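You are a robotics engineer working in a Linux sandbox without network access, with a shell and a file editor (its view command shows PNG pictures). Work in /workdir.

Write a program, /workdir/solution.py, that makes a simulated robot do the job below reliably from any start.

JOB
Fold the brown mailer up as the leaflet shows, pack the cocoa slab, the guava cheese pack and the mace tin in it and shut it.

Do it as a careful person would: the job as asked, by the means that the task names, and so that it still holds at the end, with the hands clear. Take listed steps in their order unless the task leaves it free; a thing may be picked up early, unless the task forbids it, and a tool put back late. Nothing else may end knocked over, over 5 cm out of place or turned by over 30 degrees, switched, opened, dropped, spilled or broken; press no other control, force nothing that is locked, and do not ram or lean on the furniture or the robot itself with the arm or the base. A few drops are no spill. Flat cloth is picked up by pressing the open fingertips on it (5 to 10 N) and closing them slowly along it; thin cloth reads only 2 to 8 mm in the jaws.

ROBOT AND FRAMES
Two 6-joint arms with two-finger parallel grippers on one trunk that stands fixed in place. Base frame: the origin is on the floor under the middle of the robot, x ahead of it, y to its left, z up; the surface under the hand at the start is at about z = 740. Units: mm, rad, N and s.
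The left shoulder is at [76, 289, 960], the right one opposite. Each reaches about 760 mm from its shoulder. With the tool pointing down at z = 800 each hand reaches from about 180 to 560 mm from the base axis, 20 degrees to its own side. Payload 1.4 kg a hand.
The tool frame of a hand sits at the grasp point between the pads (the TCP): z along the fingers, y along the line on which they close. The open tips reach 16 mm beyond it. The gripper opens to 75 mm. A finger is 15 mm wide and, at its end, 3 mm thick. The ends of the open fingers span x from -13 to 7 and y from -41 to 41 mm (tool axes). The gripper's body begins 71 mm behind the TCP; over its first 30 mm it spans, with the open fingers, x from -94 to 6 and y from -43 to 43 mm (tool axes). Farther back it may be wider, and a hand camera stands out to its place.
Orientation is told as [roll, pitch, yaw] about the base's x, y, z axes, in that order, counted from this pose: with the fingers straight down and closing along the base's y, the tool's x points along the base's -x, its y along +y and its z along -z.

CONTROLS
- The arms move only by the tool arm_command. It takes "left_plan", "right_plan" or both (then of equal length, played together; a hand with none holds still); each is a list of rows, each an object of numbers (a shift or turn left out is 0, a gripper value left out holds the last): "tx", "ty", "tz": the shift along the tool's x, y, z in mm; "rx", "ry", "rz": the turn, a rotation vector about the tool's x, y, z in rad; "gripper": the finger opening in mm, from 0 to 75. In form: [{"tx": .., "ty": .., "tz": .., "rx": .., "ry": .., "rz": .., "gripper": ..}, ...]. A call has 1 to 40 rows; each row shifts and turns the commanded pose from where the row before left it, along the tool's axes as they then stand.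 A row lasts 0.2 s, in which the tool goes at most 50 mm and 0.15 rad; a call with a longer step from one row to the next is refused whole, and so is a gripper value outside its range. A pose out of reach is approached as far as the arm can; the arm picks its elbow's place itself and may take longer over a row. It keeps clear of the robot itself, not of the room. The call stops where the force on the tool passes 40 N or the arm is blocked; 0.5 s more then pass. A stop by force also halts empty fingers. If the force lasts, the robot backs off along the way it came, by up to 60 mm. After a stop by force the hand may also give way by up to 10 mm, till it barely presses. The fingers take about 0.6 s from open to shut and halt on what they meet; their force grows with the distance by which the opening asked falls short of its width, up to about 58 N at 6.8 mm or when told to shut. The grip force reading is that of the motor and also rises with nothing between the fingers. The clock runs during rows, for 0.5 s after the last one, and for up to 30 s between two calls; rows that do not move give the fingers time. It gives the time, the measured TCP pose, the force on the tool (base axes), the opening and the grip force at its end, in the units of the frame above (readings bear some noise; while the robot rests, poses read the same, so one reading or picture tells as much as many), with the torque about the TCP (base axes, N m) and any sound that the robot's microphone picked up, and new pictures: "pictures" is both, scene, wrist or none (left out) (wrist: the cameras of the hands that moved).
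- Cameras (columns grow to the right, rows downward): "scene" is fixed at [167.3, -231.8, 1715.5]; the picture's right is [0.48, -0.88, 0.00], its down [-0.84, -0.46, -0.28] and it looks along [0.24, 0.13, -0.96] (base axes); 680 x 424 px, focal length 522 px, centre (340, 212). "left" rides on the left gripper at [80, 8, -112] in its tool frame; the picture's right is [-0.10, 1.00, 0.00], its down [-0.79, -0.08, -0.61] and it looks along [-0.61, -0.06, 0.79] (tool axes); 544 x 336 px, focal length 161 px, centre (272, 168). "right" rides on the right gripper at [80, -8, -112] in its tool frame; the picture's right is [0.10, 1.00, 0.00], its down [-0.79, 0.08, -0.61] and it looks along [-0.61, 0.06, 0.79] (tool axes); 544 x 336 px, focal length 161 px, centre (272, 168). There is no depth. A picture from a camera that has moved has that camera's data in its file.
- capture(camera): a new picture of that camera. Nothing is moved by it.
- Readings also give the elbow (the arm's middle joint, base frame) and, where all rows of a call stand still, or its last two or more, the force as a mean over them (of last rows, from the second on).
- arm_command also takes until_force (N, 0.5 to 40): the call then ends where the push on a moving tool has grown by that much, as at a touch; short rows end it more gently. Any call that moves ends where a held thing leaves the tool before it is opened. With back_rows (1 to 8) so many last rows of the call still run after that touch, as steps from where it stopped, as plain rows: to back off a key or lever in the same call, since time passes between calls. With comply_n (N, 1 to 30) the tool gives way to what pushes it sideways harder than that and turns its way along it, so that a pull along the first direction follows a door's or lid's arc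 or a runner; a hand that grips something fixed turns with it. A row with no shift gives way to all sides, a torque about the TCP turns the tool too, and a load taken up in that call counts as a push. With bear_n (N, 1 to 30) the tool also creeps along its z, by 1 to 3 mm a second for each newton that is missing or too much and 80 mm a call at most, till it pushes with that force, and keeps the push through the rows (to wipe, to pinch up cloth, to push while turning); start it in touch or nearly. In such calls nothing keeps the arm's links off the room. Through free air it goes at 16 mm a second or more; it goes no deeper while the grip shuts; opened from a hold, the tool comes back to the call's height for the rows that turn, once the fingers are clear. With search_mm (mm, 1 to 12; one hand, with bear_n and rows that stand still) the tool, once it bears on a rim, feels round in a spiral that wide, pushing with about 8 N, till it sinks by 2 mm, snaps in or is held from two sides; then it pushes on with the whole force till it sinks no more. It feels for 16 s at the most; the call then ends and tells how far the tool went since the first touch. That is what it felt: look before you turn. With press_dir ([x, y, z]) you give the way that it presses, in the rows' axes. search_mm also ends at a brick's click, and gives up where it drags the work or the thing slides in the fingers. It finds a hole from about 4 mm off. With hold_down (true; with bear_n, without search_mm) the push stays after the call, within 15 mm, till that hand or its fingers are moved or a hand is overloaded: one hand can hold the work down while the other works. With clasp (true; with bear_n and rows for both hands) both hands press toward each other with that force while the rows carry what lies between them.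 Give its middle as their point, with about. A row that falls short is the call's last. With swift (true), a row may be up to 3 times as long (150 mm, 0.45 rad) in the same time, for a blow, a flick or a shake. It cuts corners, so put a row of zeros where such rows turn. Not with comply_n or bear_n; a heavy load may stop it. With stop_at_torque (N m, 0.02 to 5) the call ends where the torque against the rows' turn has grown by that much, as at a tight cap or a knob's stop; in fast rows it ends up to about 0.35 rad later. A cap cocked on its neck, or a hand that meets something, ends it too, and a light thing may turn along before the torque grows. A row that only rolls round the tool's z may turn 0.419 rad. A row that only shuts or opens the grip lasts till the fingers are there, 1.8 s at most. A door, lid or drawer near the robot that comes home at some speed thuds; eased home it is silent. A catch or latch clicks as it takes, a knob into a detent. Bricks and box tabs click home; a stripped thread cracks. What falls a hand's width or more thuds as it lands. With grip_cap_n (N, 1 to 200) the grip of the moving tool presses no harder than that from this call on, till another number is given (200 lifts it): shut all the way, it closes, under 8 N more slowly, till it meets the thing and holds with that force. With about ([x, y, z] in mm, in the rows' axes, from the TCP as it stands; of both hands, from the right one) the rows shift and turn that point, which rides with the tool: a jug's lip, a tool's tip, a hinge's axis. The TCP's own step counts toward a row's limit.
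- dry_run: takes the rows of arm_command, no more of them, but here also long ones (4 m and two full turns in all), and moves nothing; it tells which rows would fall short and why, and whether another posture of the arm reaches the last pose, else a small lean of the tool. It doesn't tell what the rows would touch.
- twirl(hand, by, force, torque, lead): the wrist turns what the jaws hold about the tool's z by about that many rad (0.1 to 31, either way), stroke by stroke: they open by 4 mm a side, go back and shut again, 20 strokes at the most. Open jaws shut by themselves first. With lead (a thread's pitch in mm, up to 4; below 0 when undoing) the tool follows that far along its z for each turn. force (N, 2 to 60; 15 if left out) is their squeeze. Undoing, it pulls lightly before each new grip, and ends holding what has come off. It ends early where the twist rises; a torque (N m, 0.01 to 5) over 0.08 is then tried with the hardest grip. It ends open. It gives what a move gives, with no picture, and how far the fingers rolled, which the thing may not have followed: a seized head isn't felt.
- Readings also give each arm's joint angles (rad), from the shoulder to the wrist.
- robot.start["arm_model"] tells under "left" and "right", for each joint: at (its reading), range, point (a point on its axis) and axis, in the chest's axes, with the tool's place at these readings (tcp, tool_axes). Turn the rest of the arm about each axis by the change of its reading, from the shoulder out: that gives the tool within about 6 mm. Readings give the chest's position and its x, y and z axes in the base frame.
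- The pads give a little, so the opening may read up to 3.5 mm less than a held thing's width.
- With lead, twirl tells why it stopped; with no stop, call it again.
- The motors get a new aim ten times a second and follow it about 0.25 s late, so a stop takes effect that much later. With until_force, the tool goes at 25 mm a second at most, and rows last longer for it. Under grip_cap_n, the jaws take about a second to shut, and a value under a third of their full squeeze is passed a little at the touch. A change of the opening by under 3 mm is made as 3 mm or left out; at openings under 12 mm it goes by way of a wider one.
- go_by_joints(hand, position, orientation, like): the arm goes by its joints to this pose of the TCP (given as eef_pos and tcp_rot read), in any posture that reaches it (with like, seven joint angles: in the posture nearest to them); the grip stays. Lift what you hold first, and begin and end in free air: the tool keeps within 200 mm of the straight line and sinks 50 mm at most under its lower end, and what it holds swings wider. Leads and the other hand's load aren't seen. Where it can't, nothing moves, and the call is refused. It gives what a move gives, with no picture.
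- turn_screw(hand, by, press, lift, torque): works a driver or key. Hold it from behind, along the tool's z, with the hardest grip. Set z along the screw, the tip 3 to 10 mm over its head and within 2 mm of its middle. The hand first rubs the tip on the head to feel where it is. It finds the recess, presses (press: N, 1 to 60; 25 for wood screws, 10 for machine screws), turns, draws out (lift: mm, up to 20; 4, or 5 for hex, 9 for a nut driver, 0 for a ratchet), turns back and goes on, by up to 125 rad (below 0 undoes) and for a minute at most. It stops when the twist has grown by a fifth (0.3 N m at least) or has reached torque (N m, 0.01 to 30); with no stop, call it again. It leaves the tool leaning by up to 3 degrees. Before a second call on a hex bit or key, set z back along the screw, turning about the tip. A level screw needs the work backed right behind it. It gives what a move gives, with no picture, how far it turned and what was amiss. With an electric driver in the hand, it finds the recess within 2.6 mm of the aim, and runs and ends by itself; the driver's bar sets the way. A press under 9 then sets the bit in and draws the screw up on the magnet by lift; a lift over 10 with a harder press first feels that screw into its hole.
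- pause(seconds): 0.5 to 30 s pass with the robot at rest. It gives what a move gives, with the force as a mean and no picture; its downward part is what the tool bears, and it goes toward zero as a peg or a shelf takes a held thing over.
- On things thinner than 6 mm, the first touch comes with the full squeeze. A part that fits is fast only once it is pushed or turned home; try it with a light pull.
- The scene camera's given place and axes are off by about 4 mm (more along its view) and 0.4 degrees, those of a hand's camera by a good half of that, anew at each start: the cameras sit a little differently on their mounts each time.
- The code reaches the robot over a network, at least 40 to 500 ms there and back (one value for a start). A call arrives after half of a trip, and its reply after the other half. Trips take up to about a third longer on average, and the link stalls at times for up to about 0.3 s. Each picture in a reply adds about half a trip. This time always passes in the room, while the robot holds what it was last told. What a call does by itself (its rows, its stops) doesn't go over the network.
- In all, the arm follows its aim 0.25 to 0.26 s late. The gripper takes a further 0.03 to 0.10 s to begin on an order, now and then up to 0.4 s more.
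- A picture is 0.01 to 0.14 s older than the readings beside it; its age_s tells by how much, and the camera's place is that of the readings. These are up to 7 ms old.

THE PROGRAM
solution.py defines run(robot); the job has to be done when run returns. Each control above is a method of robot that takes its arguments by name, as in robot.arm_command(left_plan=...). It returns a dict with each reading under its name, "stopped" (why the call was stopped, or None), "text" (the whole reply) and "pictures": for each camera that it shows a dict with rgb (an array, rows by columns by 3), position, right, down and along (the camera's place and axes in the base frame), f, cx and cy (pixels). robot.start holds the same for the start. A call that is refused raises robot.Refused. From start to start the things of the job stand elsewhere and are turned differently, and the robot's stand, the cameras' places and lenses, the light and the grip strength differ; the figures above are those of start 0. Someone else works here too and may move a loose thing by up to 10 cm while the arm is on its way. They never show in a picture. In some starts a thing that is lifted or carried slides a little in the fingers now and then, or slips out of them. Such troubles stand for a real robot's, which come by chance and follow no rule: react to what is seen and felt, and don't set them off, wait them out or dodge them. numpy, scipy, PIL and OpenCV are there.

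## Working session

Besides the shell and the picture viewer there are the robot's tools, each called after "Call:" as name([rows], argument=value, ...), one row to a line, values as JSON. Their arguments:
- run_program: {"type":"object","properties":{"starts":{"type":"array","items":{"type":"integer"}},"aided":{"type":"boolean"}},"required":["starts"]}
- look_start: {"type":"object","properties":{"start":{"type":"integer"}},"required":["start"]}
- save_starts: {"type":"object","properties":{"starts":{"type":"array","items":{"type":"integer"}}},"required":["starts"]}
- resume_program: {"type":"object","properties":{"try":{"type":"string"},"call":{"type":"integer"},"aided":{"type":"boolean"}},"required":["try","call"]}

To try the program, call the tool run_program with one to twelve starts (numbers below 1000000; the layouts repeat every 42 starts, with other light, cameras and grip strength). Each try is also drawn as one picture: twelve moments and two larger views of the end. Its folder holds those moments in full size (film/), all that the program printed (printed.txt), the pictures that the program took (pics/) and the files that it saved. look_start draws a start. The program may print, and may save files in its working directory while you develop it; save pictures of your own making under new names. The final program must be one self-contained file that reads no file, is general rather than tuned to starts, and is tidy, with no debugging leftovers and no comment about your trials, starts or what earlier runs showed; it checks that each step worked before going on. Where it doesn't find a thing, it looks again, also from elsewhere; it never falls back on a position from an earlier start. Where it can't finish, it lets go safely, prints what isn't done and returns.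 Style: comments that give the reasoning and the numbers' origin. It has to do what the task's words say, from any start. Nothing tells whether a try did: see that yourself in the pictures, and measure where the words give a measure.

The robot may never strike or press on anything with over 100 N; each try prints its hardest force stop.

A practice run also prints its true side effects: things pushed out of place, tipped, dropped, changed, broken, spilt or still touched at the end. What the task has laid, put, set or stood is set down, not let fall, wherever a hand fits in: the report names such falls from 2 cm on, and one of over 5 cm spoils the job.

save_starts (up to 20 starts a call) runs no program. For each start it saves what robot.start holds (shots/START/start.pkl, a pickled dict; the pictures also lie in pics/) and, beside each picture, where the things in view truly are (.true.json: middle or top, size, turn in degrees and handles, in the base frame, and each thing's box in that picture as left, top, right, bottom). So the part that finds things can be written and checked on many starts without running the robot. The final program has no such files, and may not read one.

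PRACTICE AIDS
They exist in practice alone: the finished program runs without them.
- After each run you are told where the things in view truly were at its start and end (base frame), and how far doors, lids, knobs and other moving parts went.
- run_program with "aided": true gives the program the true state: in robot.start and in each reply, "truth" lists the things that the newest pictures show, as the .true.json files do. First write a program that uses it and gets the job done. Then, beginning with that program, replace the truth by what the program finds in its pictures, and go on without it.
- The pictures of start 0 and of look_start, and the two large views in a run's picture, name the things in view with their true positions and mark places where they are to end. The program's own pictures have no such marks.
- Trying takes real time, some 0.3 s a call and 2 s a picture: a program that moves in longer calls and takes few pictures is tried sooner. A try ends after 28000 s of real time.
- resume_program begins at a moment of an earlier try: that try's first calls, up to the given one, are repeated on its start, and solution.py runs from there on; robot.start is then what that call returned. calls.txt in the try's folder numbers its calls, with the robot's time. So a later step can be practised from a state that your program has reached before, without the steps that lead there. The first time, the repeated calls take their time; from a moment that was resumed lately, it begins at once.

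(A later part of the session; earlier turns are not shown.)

```bash
cd /workdir && wc -l src/*.py
```

```text
# NOTES (survive compaction)
Leaflet: 1 blank; 2 front+back wall up; 3 ears in; 4 outer walls up; 5 inner walls rolled over (tabs in slots); 6 wings+tuck flap folded; 7 shut (flap inside front wall).
Mailer frame (u,v), truth yaw = angle of u; v toward lid. base u+-83.3, v+-51.5, t~3, table z=740. Same size in all 42 layouts; any yaw; centre x 238..496, y -290..107.
 front wall hinge v=-51.5 (65 high, u+-79.8, thumb notch); back wall v=51.5..116.5; ears hinge u=+-79.8; outer wall hinge +-83.3, top 148.3, inner 155..~218; lid 116.5..216; wings hinge +-72; tuck flap hinge 216.
 items 16 thick: cocoa 85x45 (dark red), guava 70x42 (pink) on left; mace 62x44 (yellow) on right.
Scene cam blocked by plant: fully in layout 12; partly 6,8,16,25. Glare in 11,39,21,33,41. shots/N has start pics for N=0..41. tmp/mont.py OUT COLS SCALE files = montage
   75 src/10_base.py
  148 src/20_model.py
  208 src/30_vision.py
   99 src/35_table.py
  225 src/40_arm.py
  165 src/50_motion.py
  195 src/60_watch.py
  273 src/70_table.py
  355 src/80_fold.py
  158 src/90_close.py
   15 src/99_run.py
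 1916 total
```

```bash
cd /workdir && cat src/10_base.py src/20_model.py
```

```text
"""Fold the die-cut mailer, pack the three goods and shut it.

The two hand cameras do all the seeing: a jointed model of the blank is fitted to their
pictures, which gives its place, the angle of every crease and the errors of the arms.
Card springs back, so each crease is folded well past its mark, looked at and corrected.

Units are mm, N and s; creases and tool attitudes are in degrees.  The mailer's own frame
has its origin on the table under the floor's middle, u to the right, v toward the lid and
z up.  Moves are written for the right hand (side +1) and mirrored for the left (side -1).
"""
from collections import namedtuple
from dataclasses import dataclass, field, replace
from functools import partial
from operator import attrgetter, itemgetter

import cv2
import numpy as np
from scipy.optimize import least_squares
from scipy.spatial.transform import Rotation

DEG = np.pi / 180
TABLE = 740.0
HAND = {1: 'right', -1: 'left'}


class Failed(Exception):
    """A step that cannot be completed."""


def vec(*values):
    return np.array(values, float)


EX, EY, UP = np.eye(3)


def unit(v):
    return np.asarray(v, float) / np.linalg.norm(v)


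def cos(degrees):
    return np.cos(degrees * DEG)


def sin(degrees):
    return np.sin(degrees * DEG)


def wrap(degrees):
    return (degrees + 180) % 360 - 180


def skew(v):
    return np.array([[0, -v[2], v[1]], [v[2], 0, -v[0]], [-v[1], v[0], 0]])


def rot(rotvec):
    angle = np.sqrt(np.dot(rotvec, rotvec)) + 1e-12
    k = skew(np.asarray(rotvec) / angle)
    return np.eye(3) + np.sin(angle) * k + (1 - np.cos(angle)) * k @ k


def turn(axis, degrees):
    return rot(np.asarray(axis) * degrees * DEG)


def log_rot(matrix):
    return Rotation.from_matrix(matrix).as_rotvec()


def nearest_rotation(matrix):
    u, _, v = np.linalg.svd(matrix)
    return u @ v


# ---------------------------------------------------------------- the mailer

# The die-cut's outline, measured from pictures of the flat blank.  Panels of the right half
# end in '+', those of the left in '-'.  A crease's angle is 0 when flat and 90 when home.
CARD = 2.8
FLOOR_U, FLOOR_V = 83.3, 51.5       # half sizes of the floor
WALL, LID, FLAP = 65.0, 99.5, 58.7  # from each panel's crease to its far edge
EAR_U, WING_U = 79.8, 72.0          # creases of the ears and of the lid's wings
BLANK_RADIUS = 237.0
RIM = WALL + CARD / 2               # height of the box


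def die_cut():
    """name: (parent, point on the crease, its axis, outline anticlockwise)"""
    def flip(points):
        return [(-u, v) for u, v in points][::-1]

    def both(points):
        return points + flip(points)

    panels = {
        'floor': (None, (0, 0), (1, 0), both([(83.3, -51.5), (83.3, 51.5)])),
        'front': ('floor', (0, -51.5), (-1, 0),
                  both([(.1, -106.5), (7.5, -109.5), (11, -117.5), (79.8, -117.5), (79.8, -51.5)])),
        'back': ('floor', (0, 51.5), (1, 0), both([(79.8, 51.5), (79.8, 116.5)])),
        'lid': ('back', (0, 116.5), (1, 0), both([(72, 116.5), (72, 216)])),
        'flap': ('lid', (0, 216), (1, 0), both([(68.5, 216), (68.5, 256), (63.5, 268), (53, 274.7)])),
    }
    ear = [(79.8, 55), (127.7, 55.5), (127.7, 99.5), (100, 114), (79.8, 114.5)]
    half = [
        ('front ear', 'front', 79.8, [(u, -v) for u, v in ear][::-1]),
        ('back ear', 'back', 79.8, ear),
        ('outer', 'floor', 83.3, [(83.3, -53), (148.3, -53), (148.3, 53), (83.3, 53)]),
        ('top', 'outer', 148.3, [(148.3, -49), (155, -49), (155, 49), (148.3, 49)]),
        ('inner', 'top', 155, [(155, -49), (219, -45), (219, 45), (155, 49)]),
        ('wing', 'lid', 72, [(72, 118), (90, 124), (105, 134), (118, 147), (128, 160),
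                             (128, 190.3), (72, 207.5)]),
    ]
    for side, mark in (1, '+'), (-1, '-'):
        for name, parent, u, outline in half:
            panels[name + mark] = (parent if parent in panels else parent + mark, (u * side, 0),
                                   (0, -side), outline if side > 0 else flip(outline))
    return panels


def sided(name, side):
    return name + ('+' if side > 0 else '-')


def panel_map():
    """The number of the panel at each mm of the flat blank, -1 beside it."""
    grid = np.full((512, 512), -1, np.int16)
    for k, (*_, outline) in enumerate(PANELS.values()):
        cv2.fillPoly(grid, [np.rint((np.array(outline) + MAP_ORIGIN) * 8).astype(int)], k, shift=3)
    return grid


def rim_samples():
    """Points every 6 mm along all panels' edges, their outward normals and their panels."""
    found = []
    for k, (*_, outline) in enumerate(PANELS.values()):
        for a, b in zip(np.array(outline), np.roll(outline, -1, 0)):
            length = np.linalg.norm(b - a)
            along = (b - a) / length
            found += [(*(a + along * t), 0, along[1], -along[0], 0, k)
                      for t in np.linspace(3, length - 3, int(length // 6)) if length > 9]
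    found = np.array(found)
    return found[:, :3], found[:, 3:6], found[:, 6].astype(int)


def carried_by(name):
    """The panels that move when this crease does."""
    return [name] + [n for child, p in PANELS.items() if p[0] == name for n in carried_by(child)]


PANELS = die_cut()
NAMES = list(PANELS)
MAP_ORIGIN = vec(256, 176)
PANEL_MAP = panel_map()
RIM_POINT, RIM_NORMAL, RIM_PANEL = rim_samples()
CARRIES = {name: np.isin(NAMES, carried_by(name)) for name in NAMES}


@dataclass(frozen=True)
class Mailer:
    """The mailer's frame in the base frame, and its creases."""
    origin: np.ndarray
    axes: np.ndarray
    angles: dict = field(default_factory=lambda: dict.fromkeys(NAMES, 0.0))

    @property
    def yaw(self):
        return np.arctan2(self.axes[1, 0], self.axes[0, 0]) / DEG

    @property
    def middle(self):
        """The middle of the flat blank, which lies within BLANK_RADIUS of it."""
        return self.origin + self.axes[:, 1] * 45

    def at(self, x, y, yaw):
        return replace(self, origin=vec(x, y, TABLE), axes=turn(UP, yaw))

    def level(self):
        return self.at(*self.origin[:2], self.yaw)

    def folded(self, angles):
        return replace(self, angles={**self.angles, **angles})

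    def frames(self):
        """Rotation and shift of each panel from the flat drawing to the base frame."""
        found = {'floor': (self.axes, self.origin + self.axes[:, 2] * CARD / 2)}
        for name in NAMES[1:]:
            parent, point, axis, _ = PANELS[name]
            fold, point = turn(vec(*axis, 0), self.angles[name]), vec(*point, 0)
            axes, shift = found[parent]
            found[name] = axes @ fold, shift + axes @ (point - fold @ point)
        return tuple(np.array(part) for part in zip(*found.values()))


def cast(frames, eye, rays):
    """The first panel that each ray meets (-1: none), and after how many ray lengths."""
    axes, shifts = frames
    start = np.einsum('ki,kij->kj', eye - shifts, axes)[:, None]
    along = rays @ axes
    reach = -start[..., 2] / (along[..., 2] + 1e-9)
    cell = np.clip(start[..., :2] + along[..., :2] * reach[..., None] + MAP_ORIGIN + .5, 0, 511).astype(int)
    hit = (PANEL_MAP[cell[..., 1], cell[..., 0]] == np.arange(len(axes))[:, None]) & (reach > 0)
    reach = np.where(hit, reach, np.inf)
    return np.where(hit.any(0), reach.argmin(0), -1), reach.min(0)


def panel_distances():
    """For each panel, the distance from it of each mm of the flat drawing."""
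    return np.array([cv2.distanceTransform((PANEL_MAP != k).astype('u1'), cv2.DIST_L2, 3) for k in range(len(NAMES))])


PANEL_DISTANCES = panel_distances()


def card_distance(frames, points):
    local = (points - frames[1][:, None]) @ frames[0]
    spot = local[..., :2] + MAP_ORIGIN
    cell = np.rint(np.clip(spot, 0, 511)).astype(int)
    aside = PANEL_DISTANCES[np.arange(len(NAMES))[:, None], cell[..., 1], cell[..., 0]]
    aside = aside + np.linalg.norm(spot - cell, axis=-1)
    return np.hypot(aside, local[..., 2]).min(0) - CARD / 2
```

```bash
cd /workdir && cat src/40_arm.py src/50_motion.py
```

```text
# ---------------------------------------------------------------- the arms

TIP = vec(0, 0, 16)  # the fingertips, from the TCP


def attitude(fingers, camera_side):
    """Tool axes from the way the fingers point and the side the camera is on."""
    z = unit(fingers)
    x = unit(camera_side - z * (z @ camera_side))
    return np.column_stack([x, np.cross(z, x), z])


def aimed(elevation, azimuth, roll):
    """The right hand pointing inward, down by elevation and toward the lid by azimuth.  The
    camera is underneath at roll 0 and on the robot's side at roll 90."""
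    fingers = vec(-cos(elevation) * cos(azimuth), cos(elevation) * sin(azimuth), -sin(elevation))
    return attitude(fingers, -UP) @ turn(UP, roll)


@dataclass(frozen=True)
class Pose:
    """The tool's point `tool` is at `point` and pushes with `force`; `gap` is asked of the jaws."""
    point: np.ndarray
    axes: np.ndarray
    gap: float = None
    tool: np.ndarray = field(default_factory=TIP.copy)
    force: np.ndarray = field(default_factory=lambda: np.zeros(3))

    @property
    def tcp(self):
        return self.point - self.axes @ self.tool

    def but(self, **changes):
        return replace(self, **changes)

    def shifted(self, u, v, z):
        return self.but(point=self.point + (u, v, z))

    def backed(self, distance):
        return self.but(point=self.point - self.axes[:, 2] * distance)

    def pressing(self, down):
        return self.but(force=-UP * down)

    def turned(self, axis, degrees, about):
        spin = turn(axis, degrees)
        return self.but(point=about + spin @ (self.point - about), axes=spin @ self.axes)

    def mirrored(self, side):
        across, jaws = vec(side, 1, 1), vec(1, side, 1)
        return Pose(self.point * across, across[:, None] * self.axes * jaws, self.gap,
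                    self.tool * jaws, self.force * across)

    def out_of(self, frame):
        return self.but(point=frame.origin + frame.axes @ self.point, axes=frame.axes @ self.axes,
                        force=frame.axes @ self.force)

    def into(self, frame):
        return self.but(point=(self.point - frame.origin) @ frame.axes, axes=frame.axes.T @ self.axes,
                        force=self.force @ frame.axes)


# A frame laid out like that of a mailer square to the robot, for moves about the table.
BENCH = Mailer(vec(0, 0, TABLE), turn(UP, -90))


class Chain:
    """Kinematics of one arm, from the model that the robot supplies."""
    JOINTS = [0, 1, 3, 4, 5, 6]  # the model's third joint is a dummy

    def __init__(self, model, chest):
        self.home, self.limits, self.points, self.axes = (
            np.array(model[key])[self.JOINTS] for key in ('at', 'range', 'point', 'axis'))
        self.points = self.points + chest
        self.axes = self.axes / np.linalg.norm(self.axes, axis=1)[:, None]
        self.skews = np.array([skew(a) for a in self.axes])
        self.tcp = np.array(model['tcp']) + chest
        self.tool = nearest_rotation(np.array(model['tool_axes']).T)

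    def forward(self, joints):
        """The TCP, the tool's axes, and a point on and the axis of each joint."""
        change = (joints - self.home)[:, None, None]
        spins = np.eye(3) + np.sin(change) * self.skews + (1 - np.cos(change)) * self.skews @ self.skews
        total, shift, points, axes = np.eye(3), np.zeros(3), [], []
        for spin, point, axis in zip(spins, self.points, self.axes):
            points.append(total @ point + shift)
            axes.append(total @ axis)
            total = total @ spin
            shift = points[-1] - total @ point
        return total @ self.tcp + shift, total @ self.tool, np.array(points), np.array(axes)

    def jacobian(self, joints, tool):
        tcp, tool_axes, points, axes = self.forward(joints)
        return np.cross(axes, tcp + tool_axes @ tool - points).T

    def inverse(self, tcp, tool_axes, joints):
        """The nearest joints within their limits, and by how many mm they miss."""
        for _ in range(50):
            place, turned, points, axes = self.forward(joints)
            miss = np.r_[tcp - place, 200 * log_rot(tool_axes @ turned.T)]
            if np.linalg.norm(miss) < .1:
                break
            slopes = np.vstack([np.cross(axes, place - points).T, 200 * axes.T])
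            step = np.linalg.solve(slopes.T @ slopes + 20 * np.eye(6), slopes.T @ miss)
            joints = self.limited(joints + step * min(1, .4 / abs(step).max()))
        return joints, np.linalg.norm(miss)

    def limited(self, joints):
        return np.clip(joints, self.limits[:, 0] + vec(.02, .02, .1, .02, .02, .02), self.limits[:, 1] - .02)


def hand_spheres(gap, side):
    """Spheres (x, y, z, radius) in tool axes that cover fingers, body, wrist and camera."""
    spheres = []
    for up in 2, 10, 20, 32, 44, 56, 68:
        heel, half = np.interp(up, [0, 15, 35, 50, 63], [-6, -22, -42, -60, -95]), np.interp(up, [0, 35, 70], [1.5, 4, 11])
        spheres += [(x, k * (gap / 2 + half), 16 - up, half) for k in (-1, 1)
                    for x in np.linspace(heel + half, 6 - half, int((6 - heel) / 16) + 2)]
    spheres += [(x, y, z, 14) for x in (-80, -56, -32, -8) for y in (-29, 0, 29) for z in (-70, -88)]
    spheres += [(-44, 0, z, 33) for z in range(-200, -100, 25)]
    spheres += [(x, 8 * side, -118, 8 if x < 70 else 16) for x in range(0, 90, 14)]
    return np.array(spheres)


def off_trunk(tcp, axes):
    """The nearest TCP that the robot accepts: its trunk bars x < 177 below z = 865."""
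    body = [(x, y, z) for x in (-94, 6) for y in (-43, 43) for z in (-101, -71)]
    for corner in body + [(97, -15, -112), (97, 15, -112)]:
        x, _, z = tcp + axes @ corner
        if x < 179 and z < 878:
            tcp = tcp + (EX * (179 - x) if 179 - x < 878 - z else UP * (878 - z))
    return tcp


class Arm:
    """One arm: what it was told, what it reads, and how far its readings are from the truth."""
    # Spread of its errors: 6 joint zeros (rad), shoulder place (mm), camera place (mm) and
    # turn (rad) on the hand, and the sag of two wrist joints (rad per N m).
    SPREAD = vec(.02, .015, .02, .05, .04, .04, 12, 5, 5, 2, 2, 2.5, .005, .005, .005, .003, .003)
    STIFFNESS = vec(80, 80, 80, 12, 12, 12) * 1000  # N mm/rad, from pushes against the table
    GIVE = .55   # mm/N that the fingers bend sideways without the motors knowing
    LONGER = 3   # mm by which the tips touch the table sooner than they look to

    def __init__(self, side, start):
        self.side, self.name = side, HAND[side]
        self.chain = Chain(start['arm_model'][self.name], np.array(start['chest position']))
        self.errors = np.zeros(len(self.SPREAD))
        self.read(start)
        picture = start['pictures'][self.name]
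        self.mount_axes = self.axes.T @ self.picture_axes(picture)
        self.mount_told = (picture['position'] - self.tcp) @ self.axes
        self.frame = BENCH     # where this hand believes the mailer to be
        self.holding = False
        self.tint = None       # the table's colour in this hand's camera
        self.adopt_reading()

    def read(self, reply):
        self.tcp = np.array(reply[self.name + '_eef_pos'])
        self.axes = Rotation.from_euler('xyz', reply[self.name + '_tcp_rot']).as_matrix() * (-1, 1, -1)
        self.joints = np.array(reply[self.name + '_joint angles'])[Chain.JOINTS]
        self.gap = reply[self.name + '_finger_gap']

    def adopt_reading(self):
        """Take the pose that is read as the one commanded, as the robot does after a stop."""
        self.command, self.seed = (self.tcp, self.axes), self.joints
        self.goal = self.actual(TIP)

    def joint_errors(self, joints, errors):
        tcp, tool_axes, points, axes = self.chain.forward(joints)
        levers = (tcp + tool_axes @ vec(-44, 0, -110) - points[3:5]) / 1000  # to the hand's 10 N of weight
        sag = (.007 + errors[15:17]) * (axes[3:5] * np.cross(levers, -10 * UP)).sum(1)
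        return errors[:6] + np.r_[0, 0, 0, sag, 0]

    def corrected(self, tcp, axes, joints, errors):
        read = self.chain.forward(joints)
        true = self.chain.forward(joints + self.joint_errors(joints, errors))
        spin = true[1] @ read[1].T
        return true[0] + spin @ (tcp - read[0]) + errors[6:9], spin @ axes

    def actual(self, tool):
        """Where that point of the tool is, by the corrected readings."""
        tcp, axes = self.corrected(self.tcp, self.axes, self.joints, self.errors)
        return Pose(tcp + axes @ tool - UP * self.LONGER, axes, None, tool)

    @staticmethod
    def picture_axes(picture):
        return nearest_rotation(np.array([picture['right'], picture['down'], picture['along']]).T)

    def camera(self, picture, errors, on_hand=False):
        """The true camera of a picture, in the base frame or in the tool's."""
        tcp, axes = np.zeros(3), np.eye(3)
        if not on_hand:
            axes = self.picture_axes(picture) @ self.mount_axes.T
            tcp, axes = self.corrected(picture['position'] - axes @ self.mount_told, axes, picture['joints'], errors)
        return Camera(tcp + axes @ (vec(80, -8 * self.side, -112) + errors[9:12]),
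                      axes @ self.mount_axes @ rot(errors[12:15]),
                      picture['f'], vec(picture['cx'], picture['cy']) - .5)

    def solve(self, pose, seed=None):
        """Joints that put the tool at a pose, and by how many mm they miss it."""
        axis = pose.axes[:, 2]
        tcp = pose.tcp + self.GIVE * (pose.force - axis * (pose.force @ axis)) + UP * self.LONGER - self.errors[6:9]
        if seed is None:
            reach = tcp - self.chain.points[0]
            seed = vec(self.side * np.arctan2(reach[1], reach[0]), .4, 1.5, 1, 1.57, 0)
        return self.chain.inverse(tcp, pose.axes, seed)

    def command_for(self, pose, joints):
        """The command that gives these true joints: soft joints push by being aimed beyond."""
        aimed = joints - self.joint_errors(joints, self.errors)
        aimed = aimed + pose.force @ self.chain.jacobian(joints, pose.tool) / self.STIFFNESS
        tcp, axes = self.chain.forward(self.chain.limited(aimed))[:2]
        return off_trunk(tcp, axes), axes

    def spheres(self, joints, gap):
        """Centres and radii of spheres over the hand and the forearm."""
        tcp, axes, points, _ = self.chain.forward(joints)
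        hand = HAND_SPHERES[self.side][int(round(gap / 5))]
        centres = np.r_[tcp + hand[:, :3] @ axes.T, np.linspace(points[2], points[3], 7), points[4:5]]
        return centres + self.errors[6:9] - UP * self.LONGER, np.r_[hand[:, 3], [38] * 8]


HAND_SPHERES = {side: [hand_spheres(gap, -side) for gap in range(0, 80, 5)] for side in HAND}


# ---------------------------------------------------------------- moving

class Bumped(Exception):
    """The robot stopped a move because the hand met something hard."""


class Mover:
    """Plays poses on the robot.  Poses are given for the right hand in a frame, by default
    the mailer's as that hand last saw it, and are mirrored for the left."""
    ROW = .2  # s

    def __init__(self, robot):
        self.robot = robot
        self.arms = {side: Arm(side, robot.start) for side in HAND}
        self.mailer = None
        self.board = np.full(MAP_POINTS.shape[:2], 999, 'f4')  # distance from the leaflet
        self.clicks = 0

    def take(self, reply):
        for arm in self.arms.values():
            arm.read(reply)
        self.clicks += 'click' in str(reply.get('heard', ''))
        return reply

    def wait(self, seconds):
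        self.take(self.robot.pause(seconds=seconds))

    def placed(self, side, pose, frame=None):
        return pose.mirrored(side).out_of(frame or self.arms[side].frame)

    def where(self, side, tool=TIP, frame=None):
        """The pose that the hand has reached."""
        arm = self.arms[side]
        return arm.actual(tool * (1, side, 1)).into(frame or arm.frame).mirrored(side)

    def between(self, arm, start, seed, end, count):
        """Poses and joints along a straight line of the tool point.  Large turns follow the
        joints, so that the wrist never takes the short way into its stop."""
        origin, spin = start.tcp + start.axes @ end.tool, log_rot(start.axes.T @ end.axes)
        by_joints = (seed, arm.solve(end)[0]) if np.linalg.norm(spin) > 1 else None
        for part in np.arange(1, count + 1) / count:
            axes = start.axes @ rot(spin * part)
            if by_joints and part < 1:
                axes = arm.chain.forward(by_joints[0] + (by_joints[1] - by_joints[0]) * part)[1]
            pose = end.but(point=origin + (end.point - origin) * part, axes=axes,
                           force=start.force + (end.force - start.force) * part)
            seed = arm.solve(pose, seed)[0]
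            yield pose, seed

    def play(self, plans, speed, **options):
        """plans: {side: poses in the base frame}; the hands go through theirs in step."""
        rows = {side: [] for side in plans}
        for k in range(max(map(len, plans.values()))):
            ends = {self.arms[side]: poses[min(k, len(poses) - 1)] for side, poses in plans.items()}
            count = max(max(np.linalg.norm(end.point - arm.goal.tcp - arm.goal.axes @ end.tool) / (speed * self.ROW),
                            np.linalg.norm(log_rot(arm.goal.axes.T @ end.axes)) / .12,
                            np.linalg.norm(end.force - arm.goal.force) / 3, 1) for arm, end in ends.items())
            paths = [list(self.between(arm, arm.goal, arm.seed, end, int(np.ceil(count)))) for arm, end in ends.items()]
            for step in zip(*paths):
                commands = [arm.command_for(*part) for arm, part in zip(ends, step)]
                spins = [log_rot(arm.command[1].T @ axes) for arm, (_, axes) in zip(ends, commands)]
                shifts = [tcp - arm.command[0] for arm, (tcp, _) in zip(ends, commands)]
                pieces = int(max(np.linalg.norm(shifts, axis=1).max() / 49, np.linalg.norm(spins, axis=1).max() / .148)) + 1
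                for arm, (pose, joints), command, shift, spin in zip(ends, step, commands, shifts, spins):
                    for piece in range(pieces):
                        axes = arm.command[1] @ rot(spin * piece / pieces)
                        row = dict(zip(('tx', 'ty', 'tz', 'rx', 'ry', 'rz'), (np.r_[shift @ axes, spin] / pieces).tolist()))
                        rows[arm.side].append(row if pose.gap is None else {**row, 'gripper': float(pose.gap)})
                    arm.command, arm.goal, arm.seed = command, pose, joints
        for first in range(0, max(map(len, rows.values())), 40):
            reply = self.take(self.robot.arm_command(
                **{HAND[side] + '_plan': rows[side][first:first + 40] for side in rows}, **options))
            if reply['stopped']:
                for arm in self.arms.values():
                    arm.adopt_reading()
                raise Bumped(reply['stopped'])

    def move(self, side, poses, speed=100, frame=None, other=None, **options):
        """Go through the poses in straight lines, the other hand through `other` if given."""
        plans = {side: poses, **({-side: other} if other else {})}
        self.play({s: [self.placed(s, pose, frame) for pose in plan] for s, plan in plans.items()}, speed, **options)

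    def sweep(self, side, path, *stages):
        """Follow path(angle, force) through these (angle, force) stages, 10 degrees at a time."""
        steps = [np.linspace(a, b, int(abs(b[0] - a[0]) / 10) + 2)[1:] for a, b in zip(stages, stages[1:])]
        self.move(side, [path(*step) for step in np.concatenate([stages[:1]] + steps)], 60)

    def follow(self, side, poses, lead=np.zeros(3)):
        """Go through the poses one by one, aiming beyond each by as much as the soft arm has
        lagged so far.  Returns that lead."""
        for pose in poses:
            self.move(side, [pose.shifted(*lead)], 60)
            lead = lead + .8 * (pose.point - self.where(side, pose.tool).point)
            lead = lead * min(1, 35 / np.linalg.norm(lead))
        return lead

    def settle(self, side):
        """In free air the arm rests close to its command.  If not, the robot has cut a move
        short, and the reading is the better guess of what it now commands."""
        arm = self.arms[side]
        if np.linalg.norm(arm.tcp - arm.command[0]) > 6 or np.linalg.norm(log_rot(arm.axes.T @ arm.command[1])) > .04:
            goal = arm.goal
            arm.adopt_reading()
            self.play({side: [goal]}, 100)

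    def room(self, arm, route, gap):
        """The least clearance along a route from the mailer, the table and the other arm."""
        other = self.arms[-arm.side]
        theirs, their_radii = other.spheres(other.seed, other.gap)
        frames = self.mailer.frames() if self.mailer else None
        start, seed, found = arm.goal, arm.seed, []
        for end in route:
            count = np.linalg.norm(end.tcp - start.tcp) / 16 + np.linalg.norm(log_rot(start.axes.T @ end.axes)) / .13
            for pose, seed in self.between(arm, start, seed, end, int(count) + 1):
                centres, radii = arm.spheres(seed, gap)
                apart = np.linalg.norm(centres[::3, None] - theirs[::3], axis=2) - radii[::3, None] - their_radii[::3]
                found.append(min((centres[:, 2] - radii).min() - TABLE - 12, apart.min() - 50,
                                 (on_map(self.board, centres) - radii).min(),
                                 (card_distance(frames, centres) - radii).min() if frames else 99,
                                 25 - np.linalg.norm(arm.chain.forward(seed)[0] + arm.errors[6:9] - pose.tcp)))
            start = end
        return np.array(found)

    def route(self, side, target):
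        """The first of some ways, from direct to high and wide, that keeps clear of everything."""
        arm = self.arms[side]
        frame = self.mailer or BENCH
        ends = [arm.goal.but(gap=target.gap, force=np.zeros(3)), target]
        ends = [pose.into(frame).mirrored(side) for pose in ends]
        gap = max(arm.gap, target.gap or 0)
        best = -np.inf, None
        for wide, high, first in [(0, 0, 0)] + [(u, z, f) for u, z in ((0, 110), (200, 0), (0, 170), (230, 130), (270, 200), (0, 320))
                                                for f in ((0, 1, 2) if u and z else (0,))]:
            def via(pose, u, z):
                return pose.but(point=vec(max(pose.point[0], u) if u else pose.point[0], pose.point[1], max(pose.point[2], z)))
            way = [via(ends[0], wide * (first == 1), high * (first == 2)), via(ends[0], wide, high), via(ends[1], wide, high),
                   via(ends[1], wide * (first == 1), high * (first == 2)), ends[1]]
            way = [self.placed(side, pose, frame) for before, pose in zip(ends[:1] + way, way)
                   if pose is ends[1] or np.linalg.norm(pose.point - before.point) > 1 or pose.axes is not before.axes]
            room = self.room(arm, way, gap)
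            # The ends are given, so less room is asked close to them.
            steps = np.arange(len(room))
            wanted = np.minimum(12, np.minimum(room[0] + 2 * steps, room[-1] + 2 * steps[::-1]))
            if (room - wanted).min() > best[0]:
                best = (room - wanted).min(), way
            if best[0] > -1:
                break
        return best[1]

    def travel(self, side, pose, frame=None, speed=220):
        """Go through free air to a pose."""
        # A cap on the grip also slows empty jaws, so it is lifted whenever they are empty.
        options = {} if self.arms[side].holding else {'grip_cap_n': 200}
        self.play({side: self.route(side, self.placed(side, pose, frame))}, speed, **options)
        self.settle(side)

    def reaches(self, side, pose, frame=None):
        """Whether the hand can take this pose, well clear of the leaflet."""
        arm = self.arms[side]
        joints, miss = arm.solve(self.placed(side, pose, frame))
        centres, radii = arm.spheres(joints, pose.gap or 0)
        tcp, axes = arm.chain.forward(joints - arm.joint_errors(joints, arm.errors))[:2]
        return miss + np.linalg.norm(off_trunk(tcp, axes) - tcp) < 1 and (on_map(self.board, centres) - radii).min() > 12
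```

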